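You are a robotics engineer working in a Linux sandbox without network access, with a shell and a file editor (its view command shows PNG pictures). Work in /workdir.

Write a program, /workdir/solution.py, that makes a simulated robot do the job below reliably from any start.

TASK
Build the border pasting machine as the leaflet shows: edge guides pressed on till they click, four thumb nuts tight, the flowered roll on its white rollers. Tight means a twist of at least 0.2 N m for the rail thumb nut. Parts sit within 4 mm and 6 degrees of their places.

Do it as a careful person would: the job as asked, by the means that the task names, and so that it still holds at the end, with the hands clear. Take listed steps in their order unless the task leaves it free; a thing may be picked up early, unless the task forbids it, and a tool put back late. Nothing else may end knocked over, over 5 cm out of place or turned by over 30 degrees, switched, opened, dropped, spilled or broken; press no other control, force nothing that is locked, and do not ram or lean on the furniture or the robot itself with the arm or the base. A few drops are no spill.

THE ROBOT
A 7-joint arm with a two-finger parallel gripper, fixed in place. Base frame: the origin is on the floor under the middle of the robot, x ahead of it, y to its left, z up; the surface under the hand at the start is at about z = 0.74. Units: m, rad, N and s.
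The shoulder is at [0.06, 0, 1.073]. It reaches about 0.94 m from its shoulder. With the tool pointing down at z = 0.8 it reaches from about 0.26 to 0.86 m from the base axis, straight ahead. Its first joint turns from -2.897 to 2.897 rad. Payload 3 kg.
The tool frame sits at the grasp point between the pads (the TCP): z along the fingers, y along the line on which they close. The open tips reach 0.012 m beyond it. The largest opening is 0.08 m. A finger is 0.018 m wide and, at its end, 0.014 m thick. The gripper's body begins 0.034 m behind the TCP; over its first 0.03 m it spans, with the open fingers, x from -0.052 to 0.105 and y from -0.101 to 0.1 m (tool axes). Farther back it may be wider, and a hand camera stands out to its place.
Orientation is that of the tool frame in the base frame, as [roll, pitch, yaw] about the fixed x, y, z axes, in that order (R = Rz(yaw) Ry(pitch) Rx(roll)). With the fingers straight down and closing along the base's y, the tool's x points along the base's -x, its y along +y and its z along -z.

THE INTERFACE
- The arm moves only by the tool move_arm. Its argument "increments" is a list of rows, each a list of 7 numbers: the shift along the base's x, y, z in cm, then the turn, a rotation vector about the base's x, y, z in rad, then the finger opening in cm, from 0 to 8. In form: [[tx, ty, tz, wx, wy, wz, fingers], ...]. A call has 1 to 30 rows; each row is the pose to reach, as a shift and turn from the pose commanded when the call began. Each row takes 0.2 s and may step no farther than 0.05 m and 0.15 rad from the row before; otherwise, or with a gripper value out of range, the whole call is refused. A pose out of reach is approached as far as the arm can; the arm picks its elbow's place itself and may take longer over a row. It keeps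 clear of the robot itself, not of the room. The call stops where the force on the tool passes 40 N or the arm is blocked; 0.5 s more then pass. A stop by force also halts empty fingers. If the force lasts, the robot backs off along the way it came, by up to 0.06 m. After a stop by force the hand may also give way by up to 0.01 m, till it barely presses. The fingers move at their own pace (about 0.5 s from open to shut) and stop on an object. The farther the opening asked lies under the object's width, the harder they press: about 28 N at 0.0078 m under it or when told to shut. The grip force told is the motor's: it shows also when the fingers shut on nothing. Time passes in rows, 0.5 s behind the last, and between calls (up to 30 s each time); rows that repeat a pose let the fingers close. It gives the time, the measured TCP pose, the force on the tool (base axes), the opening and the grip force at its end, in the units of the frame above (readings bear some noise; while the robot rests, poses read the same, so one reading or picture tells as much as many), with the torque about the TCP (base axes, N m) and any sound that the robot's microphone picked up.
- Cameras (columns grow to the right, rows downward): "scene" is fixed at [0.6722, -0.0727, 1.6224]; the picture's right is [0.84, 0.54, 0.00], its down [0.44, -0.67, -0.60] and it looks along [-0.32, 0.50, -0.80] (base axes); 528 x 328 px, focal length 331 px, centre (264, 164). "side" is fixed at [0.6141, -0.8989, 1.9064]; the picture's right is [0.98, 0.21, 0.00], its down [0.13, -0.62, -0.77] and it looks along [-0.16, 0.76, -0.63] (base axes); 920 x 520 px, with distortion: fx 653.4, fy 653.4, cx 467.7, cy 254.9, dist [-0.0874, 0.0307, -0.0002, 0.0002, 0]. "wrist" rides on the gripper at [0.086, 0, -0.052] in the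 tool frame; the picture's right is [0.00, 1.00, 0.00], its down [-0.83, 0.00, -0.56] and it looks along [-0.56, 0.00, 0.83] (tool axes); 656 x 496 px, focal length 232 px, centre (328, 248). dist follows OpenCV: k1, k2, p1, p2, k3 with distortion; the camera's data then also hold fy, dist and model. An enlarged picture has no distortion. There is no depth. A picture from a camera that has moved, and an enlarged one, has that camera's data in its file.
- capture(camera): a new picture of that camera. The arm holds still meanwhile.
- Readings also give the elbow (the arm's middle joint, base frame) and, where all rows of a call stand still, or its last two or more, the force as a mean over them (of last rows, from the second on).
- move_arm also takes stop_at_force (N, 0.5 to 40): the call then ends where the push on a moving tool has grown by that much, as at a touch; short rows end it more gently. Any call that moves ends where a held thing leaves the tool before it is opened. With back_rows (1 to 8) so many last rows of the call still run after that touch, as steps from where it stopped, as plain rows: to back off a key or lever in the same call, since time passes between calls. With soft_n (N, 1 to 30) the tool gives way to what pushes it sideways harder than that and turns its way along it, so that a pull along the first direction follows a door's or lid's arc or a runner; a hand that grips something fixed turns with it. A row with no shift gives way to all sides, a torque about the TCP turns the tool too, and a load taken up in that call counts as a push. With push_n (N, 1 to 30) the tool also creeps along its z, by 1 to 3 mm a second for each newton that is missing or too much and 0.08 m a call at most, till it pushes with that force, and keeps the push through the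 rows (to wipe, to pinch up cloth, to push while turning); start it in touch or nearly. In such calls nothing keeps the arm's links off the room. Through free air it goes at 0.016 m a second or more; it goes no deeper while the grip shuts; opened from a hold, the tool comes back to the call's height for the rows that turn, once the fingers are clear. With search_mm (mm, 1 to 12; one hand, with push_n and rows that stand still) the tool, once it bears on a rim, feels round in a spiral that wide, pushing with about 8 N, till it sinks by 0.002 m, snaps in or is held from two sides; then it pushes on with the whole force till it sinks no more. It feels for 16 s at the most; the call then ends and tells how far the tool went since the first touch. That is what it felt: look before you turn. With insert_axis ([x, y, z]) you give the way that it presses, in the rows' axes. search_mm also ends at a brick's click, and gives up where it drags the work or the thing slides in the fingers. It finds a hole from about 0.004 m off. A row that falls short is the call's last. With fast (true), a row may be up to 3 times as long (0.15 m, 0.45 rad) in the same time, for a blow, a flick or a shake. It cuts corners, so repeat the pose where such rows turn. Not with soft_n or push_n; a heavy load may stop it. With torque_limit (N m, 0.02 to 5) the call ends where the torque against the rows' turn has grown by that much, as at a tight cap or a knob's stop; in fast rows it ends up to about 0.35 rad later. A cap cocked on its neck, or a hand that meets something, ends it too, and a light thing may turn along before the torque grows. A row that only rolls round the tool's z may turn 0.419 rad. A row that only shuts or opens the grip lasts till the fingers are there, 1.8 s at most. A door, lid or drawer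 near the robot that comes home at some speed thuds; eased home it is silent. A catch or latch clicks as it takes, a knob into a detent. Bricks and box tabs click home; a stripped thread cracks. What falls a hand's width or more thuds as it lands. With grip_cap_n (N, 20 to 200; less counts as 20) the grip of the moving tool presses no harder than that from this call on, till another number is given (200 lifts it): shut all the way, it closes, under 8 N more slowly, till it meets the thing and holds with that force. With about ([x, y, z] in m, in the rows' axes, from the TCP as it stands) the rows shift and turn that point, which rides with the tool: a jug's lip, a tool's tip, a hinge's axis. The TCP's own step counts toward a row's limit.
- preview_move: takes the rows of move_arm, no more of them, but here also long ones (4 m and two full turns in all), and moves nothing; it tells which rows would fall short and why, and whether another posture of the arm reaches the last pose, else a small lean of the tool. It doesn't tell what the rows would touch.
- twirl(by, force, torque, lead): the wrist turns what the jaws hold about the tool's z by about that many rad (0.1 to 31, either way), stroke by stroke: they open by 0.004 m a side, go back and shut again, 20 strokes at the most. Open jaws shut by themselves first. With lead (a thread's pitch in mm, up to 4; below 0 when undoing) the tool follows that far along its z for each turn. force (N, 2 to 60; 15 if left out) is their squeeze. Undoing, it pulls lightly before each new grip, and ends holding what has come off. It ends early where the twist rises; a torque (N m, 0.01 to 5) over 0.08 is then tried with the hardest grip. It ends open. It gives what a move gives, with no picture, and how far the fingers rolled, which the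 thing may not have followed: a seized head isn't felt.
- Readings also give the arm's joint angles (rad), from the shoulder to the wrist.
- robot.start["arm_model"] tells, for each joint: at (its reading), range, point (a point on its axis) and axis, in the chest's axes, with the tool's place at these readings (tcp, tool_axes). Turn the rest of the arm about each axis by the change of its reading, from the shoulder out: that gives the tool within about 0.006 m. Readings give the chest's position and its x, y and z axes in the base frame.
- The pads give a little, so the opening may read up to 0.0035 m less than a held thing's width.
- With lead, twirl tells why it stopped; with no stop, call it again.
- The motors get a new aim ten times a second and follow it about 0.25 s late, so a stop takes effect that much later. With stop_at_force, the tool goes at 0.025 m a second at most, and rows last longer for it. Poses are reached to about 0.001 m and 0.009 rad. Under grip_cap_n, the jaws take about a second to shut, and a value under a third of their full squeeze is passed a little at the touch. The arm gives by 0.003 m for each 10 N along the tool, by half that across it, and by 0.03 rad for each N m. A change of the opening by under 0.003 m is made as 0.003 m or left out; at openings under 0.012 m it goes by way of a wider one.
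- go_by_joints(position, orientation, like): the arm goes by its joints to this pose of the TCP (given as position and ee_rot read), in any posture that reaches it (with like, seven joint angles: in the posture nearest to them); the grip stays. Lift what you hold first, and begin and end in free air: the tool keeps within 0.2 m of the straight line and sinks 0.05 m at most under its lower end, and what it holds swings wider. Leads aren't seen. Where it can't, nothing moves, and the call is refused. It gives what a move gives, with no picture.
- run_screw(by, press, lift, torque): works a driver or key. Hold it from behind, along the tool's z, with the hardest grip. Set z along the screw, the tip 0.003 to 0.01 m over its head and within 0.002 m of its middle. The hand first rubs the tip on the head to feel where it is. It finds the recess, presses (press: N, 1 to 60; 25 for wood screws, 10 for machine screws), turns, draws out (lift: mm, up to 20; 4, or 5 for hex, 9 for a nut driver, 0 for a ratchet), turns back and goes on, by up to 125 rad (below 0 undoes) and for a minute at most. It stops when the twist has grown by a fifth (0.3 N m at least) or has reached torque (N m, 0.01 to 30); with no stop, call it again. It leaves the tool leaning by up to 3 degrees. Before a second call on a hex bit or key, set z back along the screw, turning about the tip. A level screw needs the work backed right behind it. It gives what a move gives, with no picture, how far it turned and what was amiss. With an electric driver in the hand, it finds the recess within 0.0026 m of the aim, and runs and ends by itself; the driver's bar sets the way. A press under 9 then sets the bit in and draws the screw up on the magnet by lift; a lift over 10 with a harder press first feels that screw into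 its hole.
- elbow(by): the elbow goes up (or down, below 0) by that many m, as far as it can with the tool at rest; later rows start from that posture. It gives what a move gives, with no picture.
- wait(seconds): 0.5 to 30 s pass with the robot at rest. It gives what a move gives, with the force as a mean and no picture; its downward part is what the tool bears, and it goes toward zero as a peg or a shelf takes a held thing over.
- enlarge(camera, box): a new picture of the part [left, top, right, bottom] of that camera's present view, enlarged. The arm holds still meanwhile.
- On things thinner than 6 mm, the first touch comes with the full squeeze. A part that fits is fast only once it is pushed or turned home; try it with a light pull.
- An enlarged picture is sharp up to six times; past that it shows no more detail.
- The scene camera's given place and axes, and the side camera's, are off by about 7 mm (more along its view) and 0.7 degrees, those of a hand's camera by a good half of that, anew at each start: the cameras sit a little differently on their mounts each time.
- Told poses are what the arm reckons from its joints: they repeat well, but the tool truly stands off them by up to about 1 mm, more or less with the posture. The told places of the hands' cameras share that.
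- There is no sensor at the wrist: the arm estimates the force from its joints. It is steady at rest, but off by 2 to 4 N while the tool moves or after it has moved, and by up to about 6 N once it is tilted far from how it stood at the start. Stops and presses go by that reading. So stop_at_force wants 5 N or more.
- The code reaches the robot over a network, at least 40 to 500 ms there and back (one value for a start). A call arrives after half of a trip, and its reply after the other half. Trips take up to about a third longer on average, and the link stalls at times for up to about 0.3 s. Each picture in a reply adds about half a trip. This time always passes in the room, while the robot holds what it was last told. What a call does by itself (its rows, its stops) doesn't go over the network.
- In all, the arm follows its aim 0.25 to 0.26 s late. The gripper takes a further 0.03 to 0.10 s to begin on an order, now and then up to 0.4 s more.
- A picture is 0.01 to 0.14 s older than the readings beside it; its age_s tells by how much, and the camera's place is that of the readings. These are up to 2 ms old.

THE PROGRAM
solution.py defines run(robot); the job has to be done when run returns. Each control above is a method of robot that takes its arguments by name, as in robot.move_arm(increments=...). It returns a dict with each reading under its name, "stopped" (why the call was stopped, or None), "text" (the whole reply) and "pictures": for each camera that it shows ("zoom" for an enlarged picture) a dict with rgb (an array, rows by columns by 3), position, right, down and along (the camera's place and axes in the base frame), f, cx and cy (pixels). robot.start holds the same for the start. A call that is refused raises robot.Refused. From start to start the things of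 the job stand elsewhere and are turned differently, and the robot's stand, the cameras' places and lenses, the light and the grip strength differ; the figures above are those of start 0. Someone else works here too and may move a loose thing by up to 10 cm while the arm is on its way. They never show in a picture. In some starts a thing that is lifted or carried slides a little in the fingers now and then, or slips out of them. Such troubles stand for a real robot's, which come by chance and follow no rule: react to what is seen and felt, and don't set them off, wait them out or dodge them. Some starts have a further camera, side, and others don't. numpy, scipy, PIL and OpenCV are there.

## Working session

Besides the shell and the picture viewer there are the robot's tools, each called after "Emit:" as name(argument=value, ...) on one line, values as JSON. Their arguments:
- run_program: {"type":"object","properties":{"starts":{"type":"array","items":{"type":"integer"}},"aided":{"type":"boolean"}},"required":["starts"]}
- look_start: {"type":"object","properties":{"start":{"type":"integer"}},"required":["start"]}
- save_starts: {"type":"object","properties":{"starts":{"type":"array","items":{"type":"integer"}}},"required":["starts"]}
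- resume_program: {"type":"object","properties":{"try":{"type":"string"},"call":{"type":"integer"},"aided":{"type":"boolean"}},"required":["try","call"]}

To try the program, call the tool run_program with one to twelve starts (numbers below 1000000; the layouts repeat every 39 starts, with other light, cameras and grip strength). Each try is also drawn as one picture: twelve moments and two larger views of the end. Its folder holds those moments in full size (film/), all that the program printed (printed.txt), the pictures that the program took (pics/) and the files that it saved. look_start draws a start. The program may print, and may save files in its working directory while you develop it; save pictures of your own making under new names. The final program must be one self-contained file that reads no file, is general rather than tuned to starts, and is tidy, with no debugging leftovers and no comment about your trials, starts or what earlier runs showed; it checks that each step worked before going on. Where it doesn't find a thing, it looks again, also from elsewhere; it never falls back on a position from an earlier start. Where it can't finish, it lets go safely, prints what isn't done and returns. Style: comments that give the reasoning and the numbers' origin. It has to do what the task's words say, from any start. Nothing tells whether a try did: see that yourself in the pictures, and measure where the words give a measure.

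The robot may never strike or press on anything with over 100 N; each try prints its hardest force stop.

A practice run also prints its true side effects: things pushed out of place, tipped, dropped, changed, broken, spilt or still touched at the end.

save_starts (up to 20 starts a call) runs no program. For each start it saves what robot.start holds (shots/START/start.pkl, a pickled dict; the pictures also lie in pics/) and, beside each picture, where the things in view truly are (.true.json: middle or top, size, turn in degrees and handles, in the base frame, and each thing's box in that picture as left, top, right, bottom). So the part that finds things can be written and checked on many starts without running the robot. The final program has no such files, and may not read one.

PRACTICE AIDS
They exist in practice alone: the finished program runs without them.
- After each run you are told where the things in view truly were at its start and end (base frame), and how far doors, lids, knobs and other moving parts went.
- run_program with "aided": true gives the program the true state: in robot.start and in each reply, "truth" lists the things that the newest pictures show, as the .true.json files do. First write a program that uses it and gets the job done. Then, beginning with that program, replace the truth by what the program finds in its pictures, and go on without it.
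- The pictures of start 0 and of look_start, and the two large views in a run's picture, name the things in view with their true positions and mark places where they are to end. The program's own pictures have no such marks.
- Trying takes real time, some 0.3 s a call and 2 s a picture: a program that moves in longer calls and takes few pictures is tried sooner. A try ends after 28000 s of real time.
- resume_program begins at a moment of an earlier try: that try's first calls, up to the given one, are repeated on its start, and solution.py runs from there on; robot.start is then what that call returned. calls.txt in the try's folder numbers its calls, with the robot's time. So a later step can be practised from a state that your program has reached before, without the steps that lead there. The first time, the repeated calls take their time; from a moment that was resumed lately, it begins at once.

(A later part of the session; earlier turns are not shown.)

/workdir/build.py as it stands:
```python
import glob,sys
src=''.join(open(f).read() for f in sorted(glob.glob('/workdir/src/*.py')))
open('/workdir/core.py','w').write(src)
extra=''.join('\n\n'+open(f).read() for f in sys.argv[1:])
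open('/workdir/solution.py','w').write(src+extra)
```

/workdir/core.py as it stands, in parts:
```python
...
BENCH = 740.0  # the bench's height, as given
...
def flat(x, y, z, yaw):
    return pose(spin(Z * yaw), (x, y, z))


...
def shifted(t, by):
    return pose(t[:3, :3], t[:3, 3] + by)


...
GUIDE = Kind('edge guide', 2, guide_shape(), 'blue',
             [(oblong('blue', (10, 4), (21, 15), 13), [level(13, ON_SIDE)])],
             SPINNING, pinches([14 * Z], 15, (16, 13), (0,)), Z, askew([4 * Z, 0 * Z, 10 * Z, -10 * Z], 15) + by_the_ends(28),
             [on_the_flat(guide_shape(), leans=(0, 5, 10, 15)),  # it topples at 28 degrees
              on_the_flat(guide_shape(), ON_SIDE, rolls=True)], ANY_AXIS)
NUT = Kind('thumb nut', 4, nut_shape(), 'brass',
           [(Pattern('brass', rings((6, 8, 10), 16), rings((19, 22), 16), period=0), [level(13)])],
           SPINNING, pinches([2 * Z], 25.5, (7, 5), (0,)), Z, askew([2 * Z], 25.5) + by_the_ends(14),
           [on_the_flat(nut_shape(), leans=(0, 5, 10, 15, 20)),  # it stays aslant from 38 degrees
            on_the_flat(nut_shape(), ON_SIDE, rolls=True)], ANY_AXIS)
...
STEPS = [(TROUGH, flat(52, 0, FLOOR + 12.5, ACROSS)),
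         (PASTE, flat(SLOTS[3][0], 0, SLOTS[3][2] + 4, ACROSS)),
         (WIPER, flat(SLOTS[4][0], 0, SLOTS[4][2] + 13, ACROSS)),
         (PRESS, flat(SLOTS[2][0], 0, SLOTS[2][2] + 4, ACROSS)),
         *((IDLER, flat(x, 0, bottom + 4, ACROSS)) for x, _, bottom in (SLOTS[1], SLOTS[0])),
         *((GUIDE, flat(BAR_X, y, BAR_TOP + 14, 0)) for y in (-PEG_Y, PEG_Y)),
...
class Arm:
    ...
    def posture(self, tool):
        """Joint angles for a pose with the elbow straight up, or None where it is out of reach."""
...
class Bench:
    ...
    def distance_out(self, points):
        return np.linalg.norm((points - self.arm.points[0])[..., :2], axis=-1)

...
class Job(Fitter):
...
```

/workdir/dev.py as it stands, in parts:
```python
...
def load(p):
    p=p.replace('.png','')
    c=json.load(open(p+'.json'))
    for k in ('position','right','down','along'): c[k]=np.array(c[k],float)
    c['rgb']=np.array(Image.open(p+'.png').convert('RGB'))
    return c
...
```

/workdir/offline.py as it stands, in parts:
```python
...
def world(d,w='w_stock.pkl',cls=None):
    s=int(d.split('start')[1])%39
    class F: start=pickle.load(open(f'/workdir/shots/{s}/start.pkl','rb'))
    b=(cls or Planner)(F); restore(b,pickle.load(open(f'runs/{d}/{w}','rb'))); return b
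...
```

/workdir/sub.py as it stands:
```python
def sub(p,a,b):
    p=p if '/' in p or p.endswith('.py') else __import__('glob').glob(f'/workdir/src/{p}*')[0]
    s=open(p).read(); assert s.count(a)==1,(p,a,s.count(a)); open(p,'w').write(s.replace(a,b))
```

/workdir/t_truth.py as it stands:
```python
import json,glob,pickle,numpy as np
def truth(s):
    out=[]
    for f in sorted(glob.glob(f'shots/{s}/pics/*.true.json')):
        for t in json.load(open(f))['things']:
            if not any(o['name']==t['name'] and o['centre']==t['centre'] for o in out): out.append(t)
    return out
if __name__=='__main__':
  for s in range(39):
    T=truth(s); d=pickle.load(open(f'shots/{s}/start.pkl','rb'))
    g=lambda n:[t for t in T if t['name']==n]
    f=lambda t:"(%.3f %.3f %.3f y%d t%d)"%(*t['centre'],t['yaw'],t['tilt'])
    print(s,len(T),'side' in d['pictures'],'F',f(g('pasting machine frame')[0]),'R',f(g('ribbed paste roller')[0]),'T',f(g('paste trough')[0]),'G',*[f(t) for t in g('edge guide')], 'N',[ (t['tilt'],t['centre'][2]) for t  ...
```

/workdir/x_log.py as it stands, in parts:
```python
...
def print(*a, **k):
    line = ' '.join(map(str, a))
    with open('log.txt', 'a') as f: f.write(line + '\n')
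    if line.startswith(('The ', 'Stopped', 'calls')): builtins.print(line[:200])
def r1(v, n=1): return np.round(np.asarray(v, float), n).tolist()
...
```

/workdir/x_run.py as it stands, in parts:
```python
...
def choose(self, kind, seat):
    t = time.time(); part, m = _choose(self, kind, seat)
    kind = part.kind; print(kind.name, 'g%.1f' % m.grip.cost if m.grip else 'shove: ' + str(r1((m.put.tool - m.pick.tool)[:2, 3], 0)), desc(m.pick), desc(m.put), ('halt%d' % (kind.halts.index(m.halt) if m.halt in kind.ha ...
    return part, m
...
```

```bash
cd /workdir && cat t_why.py; cat src/15*.py; cat src/28*.py; cat > t_reach.py <<'E'
from t_why import *
from t_truth import truth
for s in range(39):
    class F: start=pickle.load(open(f'/workdir/shots/{s}/start.pkl','rb'))
    b=Job(F); T=truth(s); f=[t for t in T if 'frame' in t['name']][0]
    fr=flat(f['centre'][0]*1000,f['centre'][1]*1000,BENCH,np.radians(f['yaw']))
    b.arm.limits=b.arm.limits+[[-1],[1]]
    q6=[];q4=[];rr=[]
    for kind,seat in STEPS:
        if kind not in (GUIDE,NUT): continue
        S=fr@seat; tool=S@kind.grips[0].tool
        if b.distance_out(S[:3,3])>600: continue
        J=[b.arm.posture(shifted(tool,h*Z)) for h in (0,28,68)]
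        q6.append(min(j[5] for j in J)); q4.append(max(j[3] for j in J)); rr.append(b.distance_out(S[:3,3]))
    print(s,'r frame',round(b.distance_out(fr[:3,3])),'min r',round(min(rr)) if rr else None,'q6',r1(min(q6),2) if rr else None,'q4',r1(max(q4),2) if rr else None)
E
timeout 300 python -u t_reach.py
```

```text
from t_world import *
import collections
def why(b,part,grips):
    things=around(part.pose[:3,3],300,b.things(part)); names={id(k.shape):k.name for k in KINDS}; names.update({id(LEAFLET):'leaflet',id(FRAME):'frame',id(BENCH_SLAB):'bench',id(ROLLER_BOARD):'rboard',id(RAIL_BOARD):'lboard'})
    C=collections.Counter(); best=[]
    for g in grips:
        tools=comings(part,g); cs=slant_costs(tools)
        for t,c in zip(tools,cs):
            if c==np.inf: continue
            o=max(13,g.width+5)
            rs={names.get(id(s),'cloth'):room(t,o,[(s,w)],5) for s,w in things}
            if rs['bench']<-1.6: continue
            r=b.reachable(t) and b.reachable(shifted(t@pose(None,-HOVER*Z),40*Z))
            k=min(rs,key=rs.get)
            if r: C[k if rs[k]<0 else 'free']+=1; best.append((round(float(rs[k]),1),k,g.width,round(c*10)))
    print('   ',dict(C),sorted(best)[::-1][:4])
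if __name__=='__main__':
  W=worlds()
  for s in (3,10):
    b=at_step(W[s],6); p=b.loose(ROLL)[0]; print(s); why(b,p,ROLL.grips)


# ---------------------------------------------------------------- the kit
# All sizes were measured on the parts, in close pictures from several sides.

WALL_IN, WALL_OUT, WALL_TOP, HALF_LENGTH, FLOOR = 65.0, 75.0, 75.0, 128.0, 10.0
SLOTS = [(-88.0, 9.0, 46.0), (-46.0, 9.0, 46.0), (23.5, 9.0, 59.0),  # middle, width, bottom
         (50.0, 9.0, 39.0), (76.0, 5.0, 45.0)]
BAR_X, BAR_TOP, PEG_Y, PEG_TOP = -16.0, 48.0, 53.0, 58.0
STUD_X, STUD_Y, STUD_TOP = 116.0, 70.0, 99.0
RIBS, RIB_TOP, CHAMFER = [(-5.0, -1.0), (105.0, 110.0)], 18.0, 2.0
BOARD_TOP = 8.0


def frame_shape():
    """Origin on the bench under its middle, x toward the trough's end."""
    shape = Shape(3.0)
    comb = [(HALF_LENGTH, FLOOR), (HALF_LENGTH, WALL_TOP)]
    for x, width, bottom in reversed(SLOTS):
        near, far = x + width / 2, x - width / 2
        comb += [(near + CHAMFER, WALL_TOP), (near, WALL_TOP - CHAMFER), (near, bottom),
                 (far, bottom), (far, WALL_TOP - CHAMFER), (far - CHAMFER, WALL_TOP)]
    comb += [(-HALF_LENGTH, WALL_TOP), (-HALF_LENGTH, FLOOR)]
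    teeth = [-HALF_LENGTH, *[x + s * w / 2 for x, w, _ in SLOTS for s in (-1, 1)], HALF_LENGTH]
    for side in (-1, 1):
        ys = sorted([side * WALL_IN, side * WALL_OUT])
        shape.prism(comb, ys, (X, Z, Y), closed=False)
        for a, b in zip(teeth[::2], teeth[1::2]):
            shape.solid([(x, y, z) for y in ys for x, z in [
                (a, FLOOR), (b, FLOOR), (a, WALL_TOP - CHAMFER), (b, WALL_TOP - CHAMFER),
                (a + CHAMFER, WALL_TOP), (b - CHAMFER, WALL_TOP)]])
        for x, width, bottom in SLOTS:
            shape.block((x - width / 2 - 1, x + width / 2 + 1), ys, (FLOOR, bottom))
        shape.turned([(3, BAR_TOP), (3, PEG_TOP - 0.7), (2.3, PEG_TOP)], Z, (BAR_X, side * PEG_Y, 0))
        for end in (-1, 1):
            shape.turned([(3, WALL_TOP), (3, STUD_TOP - 1.2), (2, STUD_TOP)], Z,
                         (end * STUD_X, side * STUD_Y, 0))
    inside = (-WALL_IN, WALL_IN)
    shape.block((-HALF_LENGTH, HALF_LENGTH), (-80, 80), (0, FLOOR))
    shape.block((BAR_X - 10, BAR_X + 10), inside, (BAR_TOP - 8, BAR_TOP))
    for side in (-1, 1):
        for x, z in ((BAR_X + 10 * side, BAR_TOP), (HALF_LENGTH * side, FLOOR)):
            shape.line((x, -WALL_IN, z), (x, WALL_IN, z), Z, X * side)
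    for xs in RIBS:
        shape.block(xs, inside, (FLOOR, RIB_TOP))
    return shape


def barrel(radius, half, chamfer=1.0):
    return [(radius - chamfer, -half), (radius, chamfer - half),
            (radius, half - chamfer), (radius - chamfer, half)]


def roller_shape(radius, half, collar=None):
    shape = Shape(1.5).turned(barrel(radius, half), X).turned(barrel(4, 76, 0.7), X)
    return shape.turned(barrel(6, collar), X) if collar else shape


def roll_shape():
    shape = Shape().turned([(25, -45), (25, 45)], X)
    for x in (-42.3, -35.8, 35.8, 42.3):  # the edges of its dark bands
        shape.circle(x * X, X, 25, (1, 0), (1, 0))
    return shape.mouth(45 * X, X, 8.9).mouth(-45 * X, -X, 8.9)


def wiper_shape():
    shape = Shape(1.5).box((-76.3, 76.3), (-1.9, 1.9), (-13, 13))
    return shape.box((76.3, 79.3), (-5, 5), (-13, 13)).box((-79.3, -76.3), (-5, 5), (-13, 13))


def rail_shape():
    shape = Shape(1.0).box((-HALF_LENGTH, HALF_LENGTH), (-8, 8), (-4, 4))
    for x, up in itertools.product((-STUD_X, STUD_X), (-1, 1)):
        shape.mouth((x, 0, 4 * up), Z * up, 4.0)
    return shape


def trough_shape():
    """x along its long side, z toward its open top. Only its rim shows well, and that, being
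    bevelled, a little small."""
    shape = Shape(keen=False)
    for ring, side in [(rounded(62.6, 50.6, 7.4), -1), (rounded(59.95, 47.95, 4.75), 1)]:
        ring = np.c_[ring, np.full(len(ring), 12.35)]
        for a, b in zip(ring, np.roll(ring, -1, axis=0)):
            shape.line(a, b, Z, side * unit(np.cross(Z, b - a)))
    shape.block((-60, 60), (-48, 48), (-12.5, -9.5))
    for side in (-1, 1):
        shape.block((-57, 57), (48 * side, 51 * side), (-12.5, 12.5))
        shape.block((60 * side, 63 * side), (-45, 45), (-12.5, 12.5))
    return shape


def guide_shape():
    """z from the end with the hole to the shut, chamfered end; a groove runs round it."""
    shape = Shape(0.6).turned([(7.5, -14), (7.5, -3)])
    return shape.turned([(5.5, -3), (7.5, -1), (7.5, 12), (5.5, 14)]).mouth(-14 * Z, -Z, 3.4)


def nut_shape():
    """z from the hub, which goes down, to the top of the fluted head."""
    shape = Shape(0.6).turned([(7.7, -7), (7.7, -3)]).turned([(12.75, -3), (12.75, 7)])
    return shape.mouth(7 * Z, Z, 3.3).mouth(-7 * Z, -Z, 3.3)


def board_shape(rests):
    """A parts board with its rests: (x, y, half width, half length, top)."""
    shape = Shape(1.5, keen=False).box((-130, 130), (-140, 140), (0, BOARD_TOP))
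    for x, y, half_x, half_y, top in rests:
        shape.block((x - half_x, x + half_x), (y - half_y, y + half_y), (0, top))
    return shape


def leaflet_shape():
    """A sheet that leans back along y, on a prop."""
    shape, corners = Shape(4.0), np.array([(-210, -96.5, 0), (210, -96.5, 0), (210, 96.5, 265), (-210, 96.5, 265)])
    face = unit(np.cross(X, corners[2] - corners[1]))
    for a, b in zip(corners, np.roll(corners, -1, axis=0)):
        shape.line(a, b, face, 0.01 * unit(np.cross(b - a, face)) - face)
    return shape.solid([*corners, (-210, 96.5, 0), (210, 96.5, 0)])


FRAME, LEAFLET = frame_shape(), leaflet_shape()
CRADLES = [(-99, 40), (-40.5, 28), (7, 26), (53.5, 26), (101.5, 22)]  # x and top; y is -56 +- 70
ROLLER_BOARD = board_shape([(x, y, 11.5, 5.5, top) for x, top in CRADLES for y in (-126, 14)]
                           + [(-60, 89, 22, 40, 16), (31, 65, 3, 3, 18), (89, 65, 3, 3, 18)])
RAIL_BOARD = board_shape([(x, -45, 5, 38, 16) for x in (-78, 78)])
BENCH_SLAB = Shape().block((-2000, 2000), (-2000, 2000), (0, BENCH))


# ---------------------------------------------------------------- kinds of parts

TIP = 12.0                          # the fingers' reach beyond the TCP
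DOWN = np.diag([1.0, -1.0, -1.0])   # the tool pointing down, its camera toward +x
ON_SIDE = spin(Y * np.pi / 2)       # lays a part's z along x
ON_BACK = spin(X * np.pi / 2)       # lays a part's z along y


def turns_about(axis, degrees):
    return [pose(spin(axis * angle * DEG)) for angle in degrees]


def combined(first, second):
    return [a @ b for a in first for b in second]


def level(z, rot=None):
    return pose(rot, z * Z)


END_FOR_END = turns_about(Z, (0, 180))
EITHER_WAY_UP = combined(END_FOR_END, turns_about(X, (0, 180)))
ROLLING = combined(END_FOR_END, turns_about(X, range(-30, 31, 5)))
SPINNING = turns_about(Z, range(0, 360, 10))
ANY_AXIS = [pose(spin(Z * 2.4 * k) @ spin(Y * np.arccos(1 - k / 20))) for k in range(41)]  # 32 deg apart


class Grip:
    """The tool's pose in a part's axes, the width between the pads, and how second-rate it is.
    `comings` are the poses from which the closing fingers bring the part into this grip."""

    def __init__(self, tool, width, cost):
        self.tool, self.width, self.cost, self.comings = tool, width, cost, tool[None]
        self.imprint, self.troubles = None, 0  # these are kept for the grip that the hand has

    @property
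    def given_up(self):
        """After two troubles a part is set down, to be looked at and taken anew."""
        return self.troubles >= 2

    def or_turned(self, axis, degrees, about):
        """The fingers square a part that lies askew by these angles about a point."""
        self.comings = pose(None, about) @ np.array(turns_about(axis, degrees)) @ pose(None, -about) @ self.tool
        return self


def pinches(places, width, depths, leans=(0, 8, -8, 16, -16, 25, -25), about=np.eye(4)):
    """Grips from above that close along y, then turned by `about`; the first place and depth are
    the best. A depth is how far the tips reach past the place, a lean lowers the camera's side."""
    grips = []
    for (i, place), (j, depth), lean in itertools.product(enumerate(places), enumerate(depths), leans):
        rot = spin(Y * lean * DEG) @ DOWN
        grips.append(Grip(about @ pose(rot, place + (depth - TIP) * rot[:, 2]), width,
                          0.7 * i + j + abs(lean - leans[0]) / 10))
    return grips


class Halt:
    """A way to set a part down halfway. It is let go in one of the (cost, pose) stances over a
    place and falls into its `rest`. The places are in the frame's axes; with none, any spot will do."""

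    def __init__(self, rest, stances, places=(), rolls=False):
        self.rest, self.stances, self.places, self.rolls = rest, stances, places, rolls


def on_the_flat(shape, rot=np.eye(3), leans=(0,), rolls=False):
    """Set down on a level spot, leaning by angles from which it rights itself."""
    corners = np.vstack([corners for corners, _ in shape.solids])
    stances = [(lean / 4, level(-(corners @ tilted[2]).min(), tilted))
               for lean in leans for tilted in [spin(Y * lean * DEG) @ rot]]
    return Halt(stances[0][1], stances, rolls=rolls)


def in_a_wide_slot():
    """The hand can't turn a flat wiper right up: its body would be in the bench. But a wide slot
    takes the wiper's edge at a slant, 5 deep, and stands it up when it is let go."""
    stances = [(lean / 4, pose(tilted, (0, 1.5, WALL_TOP - 5) + 13 * tilted[:, 2]))
               for lean in (20, 25, 30, 35, 40) for tilted in [spin(X * lean * DEG)]]
    places = [flat(x, 0, 0, yaw * DEG) for x, width, bottom in SLOTS if width > 5 and bottom > 40 for yaw in (90, -90)]
    return Halt(level(WALL_TOP - 10), stances, places)


class Kind:
    """`sights` pairs the patterns by which a part is found with its poses over a pattern's place.
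    `twins` are the turns that leave it as it was, and `axis` is the one about which it is round.
    It is built in with one of its `grips`; `turning_grips` bring it to its `halts`, of which the
    first is the nearest to its seat. `guesses` are the turns to try when it is looked at closely.
    Where its neighbours keep the fingers up, it may be let go in its slots, `drops` over its seat."""

    def __init__(self, name, count, shape, colour, sights, twins, grips, axis=None,
                 turning_grips=(), halts=None, guesses=(np.eye(4),), drops=(0,)):
        self.name, self.count, self.shape, self.colour, self.sights = name, count, shape, colour, sights
        self.twins, self.axis, self.guesses = np.array(twins), axis, guesses
        self.grips, self.turning_grips, self.halts = grips, list(turning_grips), halts or [on_the_flat(shape)]
        self.seatings = [(0.4 * drop, level(drop)) for drop in drops]
        self.skin = shape.skin(4.0)
        self.half = np.abs(self.skin).max(0)

    def righted(self, where):
        """A small part that is within the pictures' error of standing upright does so."""
        if self.axis is Z and angle_between(where[:3, 2], Z) < 8 * DEG:
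            return pose(swing(where[:3, 2], Z) @ where[:3, :3], where[:3, 3])
        return where

    def squared(self, where):
        """The pose of a round part, spun so that its y is level."""
        if self.axis is None:
            return where
        where = self.righted(where)
        axis = where[:3, :3] @ self.axis
        across = np.cross(Z, axis)
        if np.linalg.norm(across) < np.sin(3 * DEG):
            return where
        turn = np.arctan2(np.cross(where[:3, 1], across) @ axis, where[:3, 1] @ across)
        return where @ pose(spin(self.axis * turn))


def oblong(colour, inner, outer, z):
    return Pattern(colour, patch((-inner[0], inner[0]), (-inner[1], inner[1]), z, 3), border(*outer, z))


def rings(radii, z):
    return np.vstack([radius * Shape.spokes(Z, 24) + z * Z for radius in radii])


def banded(z):
    """The roll's pale middle between its two dark bands; its axis lies at this height."""
    def arcs(xs):
        return [(x, y, z + up) for x in xs for y, up in [(0, 24), (-7, 24), (7, 24), (-14, 20), (14, 20)]]
    return Pattern('white', np.array(arcs(range(-32, 33, 4))),
                   np.vstack([arcs([-39, -38, 38, 39] * 3), border(58, 42, z)]))


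def along(*stations):
    return [station * X for station in stations]


def askew(places, width):
    """Grips across a round part's z, at all angles to it."""
    return [grip for lean in range(-120, 121, 10) if lean for grip in pinches(places, width, (6, 3.5, 1.5), (lean,))]


def by_the_ends(width):
    """Grips along a round part's z, also with the fingers' edges alone."""
    return pinches(along(0, 4, -4, 8, -8), width, (5, 2.5, 0.5, -1.5), (0,), pose(ON_BACK))


PASTE = Kind('paste roller', 1, roller_shape(21.9, 56, 63), 'red',
             [(oblong('red', (52, 17), (68, 31), 36), [level(36), level(26)])],
             ROLLING, pinches(along(0, 15, -15), 43.8, (12, 9, 6)), X)
PRESS = Kind('press roller', 1, roller_shape(10, 63), 'black',
             [(oblong('black', (59, 6), (70, 17), 22), [level(24), level(14)])],
             ROLLING, pinches(along(0, 15, -15), 20, (8, 6, 4.5)), X, drops=(0, 2, 4, 6))
IDLER = Kind('white roller', 2, roller_shape(8, 63), 'white',
             [(oblong('white', (59, 4), (82, 15), 21), [level(22), level(12)])],
             ROLLING, pinches(along(0, 15, -15), 16, (8, 6, 4.5)), X, drops=(0, 2, 4, 6))
ROLL = Kind('flowered roll', 1, roll_shape(), 'white',
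            [(banded(33), [level(33)]), (banded(25), [level(25)])],
            ROLLING, pinches(along(0, 10, -10), 50, (12, 9, 6)), X, pinches(along(22, -22, 32, -32), 50, (9, 6)))
RAIL = Kind('rail', 2, rail_shape(), 'white',
            [(oblong('white', (124, 4), (136, 14), 23), [level(20), level(10)])],
            EITHER_WAY_UP, pinches(along(28, 36, 45), 16, (3, 2), (0, 8, -8, 16)))
TROUGH = Kind('trough', 1, trough_shape(), 'white',
              [(oblong('white', (56, 44), (75, 63), 24), [level(20), level(14)])],
              END_FOR_END, pinches([(x, y, 12.5) for x in (10, 22, 0, 34) for y in (49.5, -49.5)], 3, (13, 10)))
WIPER = Kind('wiper', 1, wiper_shape(), 'yellow',
             [(oblong('yellow', (74, 1), (92, 14), 25), [level(24), level(15)]),
              (oblong('yellow', (74, 10), (88, 20), 11), [level(9, ON_BACK)])],
             EITHER_WAY_UP, [grip.or_turned(X, range(-30, 31, 10), 9 * Z)
                             for grip in pinches([13 * Z + x * X for x in (0, 15, -15, 30, -30)], 3.8, (12, 9, 6.5))],
             turning_grips=pinches(along(0, 15, -15, 30, -30, 45, -45, 58, -58), 26, (5, 3.5, 2, 0.5),
                                   (0, 4, -4, 10, -10), pose(ON_BACK)),
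             halts=[in_a_wide_slot(), on_the_flat(wiper_shape(), ON_BACK)],
             guesses=turns_about(X, range(0, 180, 30)), drops=(0, 2, 4, 6))
GUIDE = Kind('edge guide', 2, guide_shape(), 'blue',
             [(oblong('blue', (10, 4), (21, 15), 13), [level(13, ON_SIDE)])],
             SPINNING, pinches([14 * Z], 15, (16, 13), (0,)), Z, askew([4 * Z, 0 * Z, 10 * Z, -10 * Z], 15) + by_the_ends(28),
             [on_the_flat(guide_shape(), leans=(0, 5, 10, 15)),  # it topples at 28 degrees
              on_the_flat(guide_shape(), ON_SIDE, rolls=True)], ANY_AXIS)
NUT = Kind('thumb nut', 4, nut_shape(), 'brass',
           [(Pattern('brass', rings((6, 8, 10), 16), rings((19, 22), 16), period=0), [level(13)])],
           SPINNING, pinches([2 * Z], 25.5, (7, 5), (0,)), Z, askew([2 * Z], 25.5) + by_the_ends(14),
           [on_the_flat(nut_shape(), leans=(0, 5, 10, 15, 20)),  # it stays aslant from 38 degrees
            on_the_flat(nut_shape(), ON_SIDE, rolls=True)], ANY_AXIS)
KINDS = [TROUGH, RAIL, IDLER, PASTE, PRESS, ROLL, WIPER, GUIDE, NUT]  # look-alikes: the larger first

# Where parts lie on their boards, which tells how the boards lie: kind, x, y and heading.
HOMES = [(ROLLER_BOARD, [(kind, x, -56, np.pi / 2)
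                         for kind, (x, _) in zip((PASTE, PRESS, IDLER, IDLER), CRADLES)]),
         (RAIL_BOARD, [(RAIL, 0, -66.6, 0), (RAIL, 0, -23.4, 0)])]

# The leaflet's steps: each part's pose in the frame's axes. Rollers lie in their slots on axles of
# radius 4; the roll, of radius 25, lies on the white rollers, of radius 8 and 42 apart.
ACROSS = np.pi / 2
STEPS = [(TROUGH, flat(52, 0, FLOOR + 12.5, ACROSS)),
         (PASTE, flat(SLOTS[3][0], 0, SLOTS[3][2] + 4, ACROSS)),
         (WIPER, flat(SLOTS[4][0], 0, SLOTS[4][2] + 13, ACROSS)),
         (PRESS, flat(SLOTS[2][0], 0, SLOTS[2][2] + 4, ACROSS)),
         *((IDLER, flat(x, 0, bottom + 4, ACROSS)) for x, _, bottom in (SLOTS[1], SLOTS[0])),
         *((GUIDE, flat(BAR_X, y, BAR_TOP + 14, 0)) for y in (-PEG_Y, PEG_Y)),
         *((RAIL, flat(0, y, WALL_TOP + 4, 0)) for y in (-STUD_Y, STUD_Y)),
         *((NUT, flat(x, y, WALL_TOP + 8 + 7, 0)) for x in (-STUD_X, STUD_X) for y in (-STUD_Y, STUD_Y)),
         (ROLL, flat(-67, 0, SLOTS[0][2] + 4 + np.sqrt(33 ** 2 - 21 ** 2), ACROSS))]
0 r frame 525 min r 391 q6 0.32 q4 2.76
1 r frame 716 min r None q6 None q4 None
2 r frame 676 min r 600 q6 0.61 q4 2.04
3 r frame 641 min r 567 q6 0.55 q4 2.16
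4 r frame 540 min r 421 q6 0.35 q4 2.66
5 r frame 607 min r 509 q6 0.47 q4 2.37
6 r frame 541 min r 480 q6 0.38 q4 2.47
7 r frame 631 min r 498 q6 0.45 q4 2.41
8 r frame 513 min r 449 q6 0.34 q4 2.57
9 r frame 598 min r 463 q6 0.41 q4 2.53
10 r frame 619 min r 484 q6 0.43 q4 2.46
11 r frame 563 min r 443 q6 0.38 q4 2.59
12 r frame 546 min r 424 q6 0.36 q4 2.65
13 r frame 631 min r 498 q6 0.45 q4 2.41
14 r frame 716 min r None q6 None q4 None
15 r frame 502 min r 389 q6 0.32 q4 2.76
16 r frame 482 min r 349 q6 0.28 q4 2.89
17 r frame 674 min r 553 q6 0.53 q4 2.21
18 r frame 636 min r 547 q6 0.53 q4 2.23
19 r frame 611 min r 538 q6 0.5 q4 2.27
20 r frame 462 min r 402 q6 0.27 q4 2.72
21 r frame 593 min r 519 q6 0.47 q4 2.33
22 r frame 487 min r 369 q6 0.3 q4 2.83
23 r frame 462 min r 329 q6 0.26 q4 2.95
24 r frame 549 min r 417 q6 0.35 q4 2.68
25 r frame 557 min r 486 q6 0.4 q4 2.45
26 r frame 626 min r 549 q6 0.53 q4 2.23
27 r frame 501 min r 440 q6 0.32 q4 2.6
28 r frame 493 min r 416 q6 0.31 q4 2.68
29 r frame 510 min r 381 q6 0.31 q4 2.79
30 r frame 539 min r 449 q6 0.39 q4 2.57
31 r frame 524 min r 390 q6 0.32 q4 2.76
32 r frame 580 min r 465 q6 0.41 q4 2.52
33 r frame 648 min r 585 q6 0.56 q4 2.09
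34 r frame 658 min r 538 q6 0.51 q4 2.27
35 r frame 521 min r 393 q6 0.32 q4 2.75
36 r frame 429 min r 340 q6 0.22 q4 2.92
37 r frame 502 min r 377 q6 0.31 q4 2.8
38 r frame 661 min r 526 q6 0.49 q4 2.31
```

```bash
cd /workdir && python - <<'E'
from sub import sub
sub('30',"self.limits = np.array(model['range']).T + [[0.03], [-0.03]]","self.limits = np.array(model['range']).T")
sub('30',"0.55, (-1.47, 1.47), 0.23","0.55, (-1.47, 1.47), 0.1")
E
python build.py x_log.py x_run.py
cat > t_75b.py <<'E'
from t_why import *
import time
b=world('029_start75','w_7.pkl',Job); t=time.time()
part,m=b.choose(*STEPS[7]); print(time.time()-t,b.daring,part.kind.name,m.grip,m.cost,r1(m.pick.tool[:3,3]),r1(m.put.tool[:3,3]),r1(m.pick.tool[:3,2],2))
if m.grip is None:
    part.pose=m.place; t=time.time()
    part,m=b.choose(*STEPS[7]); print(time.time()-t,b.daring,part.kind.name,m.grip,m.cost,m.halt,m.onward)
E
timeout 500 python -u t_75b.py; cat x_run.py
```

```text
7.586543321609497 0.0 edge guide None 0.8231141851552279 [126.3, 464.7, 767.9] [176.3, 513.7, 767.9] [0.0, 0.0, -1.0]
3.0842111110687256 0.0 edge guide <core.Grip object at 0x7f026f3e1cd0> 9.366879475655521 <core.Halt object at 0x7f026f338e50> <core.Move object at 0x7f026f1da4e0>
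_choose = Job.choose
def choose(self, kind, seat):
    t = time.time(); part, m = _choose(self, kind, seat)
    kind = part.kind; print(kind.name, 'g%.1f' % m.grip.cost if m.grip else 'shove: ' + str(r1((m.put.tool - m.pick.tool)[:2, 3], 0)), desc(m.pick), desc(m.put), ('halt%d' % (kind.halts.index(m.halt) if m.halt in kind.halts else 9)) if m.halt else 'seat', 'daring', self.daring, 'call', LOG['n'], '%.0fs' % (time.time() - t), 'at', r1(part.pose[:3, 3], 0))
    return part, m
Job.choose = choose
_build_in = Job.build_in
def build_in(self, kind, seat):
    i = [k for k, s in enumerate(STEPS) if s[1] is seat][0]
    dump(self, 'w_stock.pkl' if i == 0 else f'w_{i}.pkl'); print(f'== step {i} {kind.name} from call', LOG['n'])
    if i == 0: print('   stock', {k.name: self.missing(k) for k in KINDS if self.missing(k)}, 'boards', len(self.boards), 'fixtures', len(self.fixtures), 'mount', r1(difference(self.camera.mount, np.eye(4)) * [1, 1, 1, 57.3, 57.3, 57.3]))
    _build_in(self, kind, seat)
Job.build_in = build_in
_way_nearer = Job.way_nearer
def way_nearer(self):
    s = _way_nearer(self); r = self.distance_out(apply(self.frame, STUDS)).max()
    if r > FARTHEST: print('draw: r %.0f' % r, s if s is None else r1(s), 'call', LOG['n'])
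    return s
Job.way_nearer = way_nearer
_lower = Fitter.lower
def lower(self, goal, early=0.0):
    try: _lower(self, goal, early)
    finally: print('   lowered', r1(difference(self.arm.tool, goal @ self.load.held.tool)[:3]), 'F', r1(self.arm.force))
Fitter.lower = lower
_run = run
def run(robot):
    spy = Spy(robot); spy.Refused = robot.Refused; t = time.time()
    _run(spy); print('calls', LOG['n'], 'real %.0f s' % (time.time() - t))
```

Emit:
run_program(starts=[114,62,55,59,142,116])

```text
start 114: the program ran to its end; ended at 245 s after 103 calls; force stops 0; side effects: none; picture: runs/030_start114/film.png
truly, at the start (base frame, m): pasting machine frame middle [0.265, 0.377, 0.789], turned 134.0 degrees; ribbed paste roller middle [0.001, 0.667, 0.776], turned -47.0 degrees; press roller middle [0.041, 0.625, 0.764], turned -47.0 degrees; idler roller middle [0.074, 0.59, 0.762], turned -47.0 degrees; idler roller middle [0.105, 0.557, 0.762], turned -47.0 degrees; wiper bar middle [0.138, 0.522, 0.764], turned -47.0 degrees; flowered border roll middle [0.133, 0.739, 0.773], turned -47.0 degrees; paste trough middle [0.591, 0.281, 0.76], turned -140.0 degrees; keeper rail middle [0.467, 0.166, 0.76], turned -50.0 degrees; keeper rail middle [0.5, 0.193, 0.76], turned -50.0 degrees; edge guide middle [0.154, 0.49, 0.752], turned -19.0 degrees; edge guide middle [0.087, 0.785, 0.755], turned 133.0 degrees; rail thumb nut middle [0.337, 0.194, 0.751], turned -155.0 degrees; rail thumb nut middle [0.621, 0.152, 0.755], turned -173.0 degrees; rail thumb nut middle [0.464, 0.306, 0.755], turned -134.0 degrees; rail thumb nut middle [0.446, 0.088, 0.755], turned 88.0 degrees
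truly, at the end (base frame, m): pasting machine frame middle [0.265, 0.377, 0.789], turned 134.0 degrees; ribbed paste roller middle [0.001, 0.667, 0.776], turned -47.0 degrees; press roller middle [0.041, 0.625, 0.764], turned -47.0 degrees; idler roller middle [0.074, 0.59, 0.762], turned -47.0 degrees; idler roller middle [0.105, 0.557, 0.762], turned -47.0 degrees; wiper bar middle [0.138, 0.522, 0.764], turned -47.0 degrees; flowered border roll middle [0.133, 0.739, 0.773], turned -47.0 degrees; paste trough middle [0.591, 0.281, 0.76], turned -140.0 degrees; keeper rail middle [0.467, 0.166, 0.76], turned -50.0 degrees; keeper rail middle [0.5, 0.193, 0.76], turned -50.0 degrees; edge guide middle [0.154, 0.49, 0.752], turned -19.0 degrees; edge guide middle [0.087, 0.785, 0.755], turned 133.0 degrees; rail thumb nut middle [0.337, 0.194, 0.751], turned -155.0 degrees; rail thumb nut middle [0.621, 0.152, 0.755], turned -173.0 degrees; rail thumb nut middle [0.464, 0.306, 0.755], turned -134.0 degrees; rail thumb nut middle [0.446, 0.088, 0.755], turned 88.0 degrees
Stopped: the arm was held up on its way (None). Not built in: trough, paste roller, wiper, press roller, white roller, white roller, edge guide, edge guide, rail, rail, thumb nut, thumb nut, thumb nut
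calls 103 real 254 s

start 62: the program ran to its end; ended at 2173 s after 888 calls; force stops 0; side effects: none; picture: runs/030_start62/film.png
truly, at the start (base frame, m): pasting machine frame middle [0.313, 0.387, 0.789], turned 35.0 degrees; ribbed paste roller middle [0.039, 0.632, 0.776], turned -52.0 degrees; press roller middle [0.075, 0.586, 0.764], turned -52.0 degrees; idler roller middle [0.104, 0.548, 0.762], turned -52.0 degrees; idler roller middle [0.133, 0.512, 0.762], turned -52.0 degrees; wiper bar middle [0.292, 0.575, 0.761], turned 155.0 degrees; flowered border roll middle [0.177, 0.691, 0.773], turned -52.0 degrees; paste trough middle [0.55, 0.361, 0.76], turned -135.0 degrees; keeper rail middle [0.515, 0.132, 0.76], turned -39.0 degrees; keeper rail middle [0.542, 0.165, 0.76], turned -39.0 degrees; edge guide middle [0.161, 0.744, 0.755], turned -10.0 degrees; edge guide middle [0.258, 0.639, 0.755], turned -127.0 degrees; rail thumb nut middle [0.652, 0.16, 0.755], turned 173.0 degrees; rail thumb nut middle [0.381, 0.185, 0.751], turned 33.0 degrees; rail thumb nut middle [0.497, 0.061, 0.755], turned -53.0 degrees; rail thumb nut middle [0.459, 0.281, 0.751], turned 61.0 degrees
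truly, at the end (base frame, m): pasting machine frame middle [0.313, 0.386, 0.789], turned 35.0 degrees; ribbed paste roller middle [0.354, 0.415, 0.783], turned -145.0 degrees; press roller middle [0.333, 0.4, 0.803], turned -145.0 degrees; idler roller middle [0.276, 0.36, 0.79], turned 35.0 degrees; idler roller middle [0.24, 0.336, 0.79], turned 35.0 degrees; wiper bar middle [0.376, 0.43, 0.798], turned 35.0 degrees; flowered border roll middle [0.258, 0.349, 0.815], turned 35.0 degrees; paste trough middle [0.357, 0.416, 0.763], turned 35.0 degrees; keeper rail middle [0.353, 0.329, 0.819], turned -145.0 degrees; keeper rail middle [0.273, 0.444, 0.819], turned -145.0 degrees; edge guide middle [0.27, 0.421, 0.802], turned 17.0 degrees; edge guide middle [0.33, 0.334, 0.802], turned 19.0 degrees; rail thumb nut middle [0.178, 0.377, 0.83], turned 159.0 degrees; rail thumb nut middle [0.368, 0.51, 0.83], turned -66.0 degrees; rail thumb nut middle [0.258, 0.262, 0.83], turned -68.0 degrees; rail thumb nut middle [0.448, 0.395, 0.83], turned -23.0 degrees
The machine is built.
calls 888 real 2807 s

start 55: the program ran to its end; ended at 2767 s after 1116 calls; force stops 0; side effects: none; picture: runs/030_start55/film.png
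truly, at the start (base frame, m): pasting machine frame middle [0.35, 0.385, 0.789], turned -149.0 degrees; ribbed paste roller middle [0.024, 0.593, 0.776], turned -42.0 degrees; press roller middle [0.067, 0.554, 0.764], turned -42.0 degrees; idler roller middle [0.103, 0.521, 0.762], turned -42.0 degrees; idler roller middle [0.137, 0.491, 0.762], turned -42.0 degrees; wiper bar middle [0.172, 0.458, 0.764], turned -42.0 degrees; flowered border roll middle [0.15, 0.675, 0.773], turned -42.0 degrees; paste trough middle [0.641, 0.246, 0.76], turned -36.0 degrees; keeper rail middle [0.512, 0.117, 0.76], turned -46.0 degrees; keeper rail middle [0.543, 0.147, 0.76], turned -46.0 degrees; edge guide middle [0.278, 0.591, 0.755], turned -103.0 degrees; edge guide middle [0.296, 0.643, 0.747], turned -93.0 degrees; rail thumb nut middle [0.583, 0.349, 0.751], turned 146.0 degrees; rail thumb nut middle [0.443, 0.133, 0.755], turned 137.0 degrees; rail thumb nut middle [0.481, 0.029, 0.749], turned 117.0 degrees; rail thumb nut middle [0.633, 0.108, 0.755], turned 143.0 degrees
truly, at the end (base frame, m): pasting machine frame middle [0.349, 0.385, 0.789], turned -149.0 degrees; ribbed paste roller middle [0.307, 0.36, 0.783], turned -149.0 degrees; press roller middle [0.329, 0.373, 0.803], turned 31.0 degrees; idler roller middle [0.424, 0.431, 0.79], turned 31.0 degrees; idler roller middle [0.388, 0.409, 0.79], turned 32.0 degrees; wiper bar middle [0.285, 0.345, 0.798], turned -149.0 degrees; flowered border roll middle [0.406, 0.421, 0.815], turned 31.0 degrees; paste trough middle [0.305, 0.358, 0.763], turned 31.0 degrees; keeper rail middle [0.313, 0.445, 0.819], turned -149.0 degrees; keeper rail middle [0.386, 0.325, 0.819], turned -149.0 degrees; edge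 guide middle [0.335, 0.438, 0.802], turned 31.0 degrees; edge guide middle [0.39, 0.348, 0.802], turned 0.0 degrees; rail thumb nut middle [0.286, 0.265, 0.83], turned -169.0 degrees; rail thumb nut middle [0.485, 0.385, 0.83], turned 94.0 degrees; rail thumb nut middle [0.214, 0.384, 0.83], turned 161.0 degrees; rail thumb nut middle [0.412, 0.505, 0.83], turned 174.0 degrees
The machine is built.
calls 1116 real 3363 s

start 59: the program ran to its end; ended at 2712 s after 1098 calls; force stops 0; side effects: none; picture: runs/030_start59/film.png
truly, at the start (base frame, m): pasting machine frame middle [0.404, 0.308, 0.789], turned -51.0 degrees; ribbed paste roller middle [0.137, 0.58, 0.776], turned -45.0 degrees; press roller middle [0.178, 0.539, 0.764], turned -45.0 degrees; idler roller middle [0.212, 0.505, 0.762], turned -45.0 degrees; idler roller middle [0.245, 0.472, 0.762], turned -45.0 degrees; wiper bar middle [0.279, 0.438, 0.764], turned -45.0 degrees; flowered border roll middle [0.267, 0.655, 0.773], turned -45.0 degrees; paste trough middle [0.687, 0.253, 0.76], turned 166.0 degrees; keeper rail middle [0.61, 0.093, 0.76], turned -45.0 degrees; keeper rail middle [0.64, 0.124, 0.76], turned -45.0 degrees; edge guide middle [0.248, 0.753, 0.747], turned 60.0 degrees; edge guide middle [0.416, 0.554, 0.755], turned -48.0 degrees; rail thumb nut middle [0.613, -0.035, 0.747], turned -68.0 degrees; rail thumb nut middle [0.553, 0.079, 0.755], turned -45.0 degrees; rail thumb nut middle [0.597, 0.024, 0.755], turned 8.0 degrees; rail thumb nut middle [0.478, 0.144, 0.755], turned -130.0 degrees
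truly, at the end (base frame, m): pasting machine frame middle [0.402, 0.307, 0.789], turned -50.0 degrees; ribbed paste roller middle [0.434, 0.27, 0.783], turned -50.0 degrees; press roller middle [0.417, 0.29, 0.803], turned -50.0 degrees; idler roller middle [0.346, 0.376, 0.79], turned -50.0 degrees; idler roller middle [0.373, 0.342, 0.79], turned -50.0 degrees; wiper bar middle [0.451, 0.249, 0.798], turned -50.0 degrees; flowered border roll middle [0.36, 0.359, 0.815], turned -50.0 degrees; paste trough middle [0.436, 0.269, 0.763], turned 130.0 degrees; keeper rail middle [0.455, 0.352, 0.819], turned -50.0 degrees; keeper rail middle [0.347, 0.262, 0.819], turned -50.0 degrees; edge guide middle [0.432, 0.353, 0.802], turned 118.0 degrees; edge guide middle [0.351, 0.286, 0.802], turned -95.0 degrees; rail thumb nut middle [0.53, 0.262, 0.83], turned -6.0 degrees; rail thumb nut middle [0.382, 0.441, 0.83], turned 14.0 degrees; rail thumb nut middle [0.274, 0.352, 0.83], turned 75.0 degrees; rail thumb nut middle [0.422, 0.173, 0.83], turned 176.0 degrees
The machine is built.
calls 1098 real 3339 s

start 142: the program ran to its end; ended at 2245 s after 933 calls; force stops 0; side effects: none; picture: runs/030_start142/film.png
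truly, at the start (base frame, m): pasting machine frame middle [0.483, 0.362, 0.789], turned -43.0 degrees; ribbed paste roller middle [0.172, 0.627, 0.776], turned -52.0 degrees; press roller middle [0.208, 0.582, 0.764], turned -52.0 degrees; idler roller middle [0.238, 0.544, 0.762], turned -52.0 degrees; idler roller middle [0.266, 0.508, 0.762], turned -52.0 degrees; wiper bar middle [0.427, 0.562, 0.761], turned 150.0 degrees; flowered border roll middle [0.309, 0.687, 0.773], turned -52.0 degrees; paste trough middle [0.814, 0.189, 0.76], turned 55.0 degrees; keeper rail middle [0.661, 0.123, 0.76], turned -43.0 degrees; keeper rail middle [0.69, 0.155, 0.76], turned -43.0 degrees; edge guide middle [0.341, 0.413, 0.747], turned 122.0 degrees; edge guide middle [0.418, 0.675, 0.748], turned 60.0 degrees; rail thumb nut middle [0.675, 0.35, 0.753], turned 49.0 degrees; rail thumb nut middle [0.717, 0.267, 0.755], turned 57.0 degrees; rail thumb nut middle [0.567, 0.094, 0.749], turned -169.0 degrees; rail thumb nut middle [0.682, 0.212, 0.755], turned -123.0 degrees
truly, at the end (base frame, m): pasting machine frame middle [0.483, 0.362, 0.789], turned -43.0 degrees; ribbed paste roller middle [0.519, 0.327, 0.783], turned -43.0 degrees; press roller middle [0.5, 0.346, 0.803], turned -43.0 degrees; idler roller middle [0.419, 0.423, 0.79], turned -43.0 degrees; idler roller middle [0.45, 0.393, 0.79], turned -43.0 degrees; wiper bar middle [0.538, 0.31, 0.798], turned 137.0 degrees; flowered border roll middle [0.435, 0.409, 0.815], turned -43.0 degrees; paste trough middle [0.521, 0.326, 0.763], turned 136.0 degrees; keeper rail middle [0.53, 0.412, 0.819], turned -43.0 degrees; keeper rail middle [0.435, 0.311, 0.819], turned -43.0 degrees; edge guide middle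 [0.507, 0.411, 0.802], turned -14.0 degrees; edge guide middle [0.435, 0.334, 0.802], turned 85.0 degrees; rail thumb nut middle [0.615, 0.334, 0.83], turned -6.0 degrees; rail thumb nut middle [0.446, 0.492, 0.83], turned 100.0 degrees; rail thumb nut middle [0.519, 0.231, 0.83], turned -121.0 degrees; rail thumb nut middle [0.35, 0.39, 0.83], turned -75.0 degrees
The machine is built.
calls 933 real 2847 s

start 116: the program ran to its end; ended at 2200 s after 887 calls; force stops 0; side effects: none; picture: runs/030_start116/film.png
truly, at the start (base frame, m): pasting machine frame middle [0.433, 0.546, 0.789], turned 22.0 degrees; ribbed paste roller middle [0.102, 0.757, 0.776], turned -45.0 degrees; press roller middle [0.143, 0.716, 0.764], turned -45.0 degrees; idler roller middle [0.177, 0.682, 0.762], turned -45.0 degrees; idler roller middle [0.209, 0.649, 0.762], turned -45.0 degrees; wiper bar middle [0.243, 0.615, 0.764], turned -45.0 degrees; flowered border roll middle [0.231, 0.832, 0.773], turned -45.0 degrees; paste trough middle [0.684, 0.401, 0.76], turned -44.0 degrees; keeper rail middle [0.602, 0.287, 0.76], turned -44.0 degrees; keeper rail middle [0.632, 0.318, 0.76], turned -44.0 degrees; edge guide middle [0.338, 0.816, 0.747], turned 12.0 degrees; edge guide middle [0.363, 0.81, 0.747], turned 122.0 degrees; rail thumb nut middle [0.47, 0.326, 0.755], turned 132.0 degrees; rail thumb nut middle [0.63, 0.496, 0.755], turned 46.0 degrees; rail thumb nut middle [0.596, 0.43, 0.755], turned 65.0 degrees; rail thumb nut middle [0.737, 0.289, 0.755], turned 174.0 degrees
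truly, at the end (base frame, m): pasting machine frame middle [0.423, 0.53, 0.789], turned 22.0 degrees; ribbed paste roller middle [0.469, 0.549, 0.783], turned 22.0 degrees; press roller middle [0.445, 0.539, 0.803], turned 22.0 degrees; idler roller middle [0.341, 0.497, 0.79], turned 22.0 degrees; idler roller middle [0.38, 0.513, 0.79], turned 22.0 degrees; wiper bar middle [0.493, 0.559, 0.798], turned 22.0 degrees; flowered border roll middle [0.361, 0.505, 0.815], turned -158.0 degrees; paste trough middle [0.47, 0.551, 0.763], turned 22.0 degrees; keeper rail middle [0.449, 0.465, 0.819], turned -158.0 degrees; keeper rail middle [0.396, 0.594, 0.819], turned -158.0 degrees; edge guide middle [0.388, 0.573, 0.802], turned -162.0 degrees; edge guide middle [0.428, 0.475, 0.802], turned 109.0 degrees; rail thumb nut middle [0.556, 0.509, 0.83], turned 69.0 degrees; rail thumb nut middle [0.504, 0.639, 0.83], turned -37.0 degrees; rail thumb nut middle [0.289, 0.551, 0.83], turned 110.0 degrees; rail thumb nut middle [0.342, 0.421, 0.83], turned 144.0 degrees
The machine is built.
calls 887 real 2791 s
```

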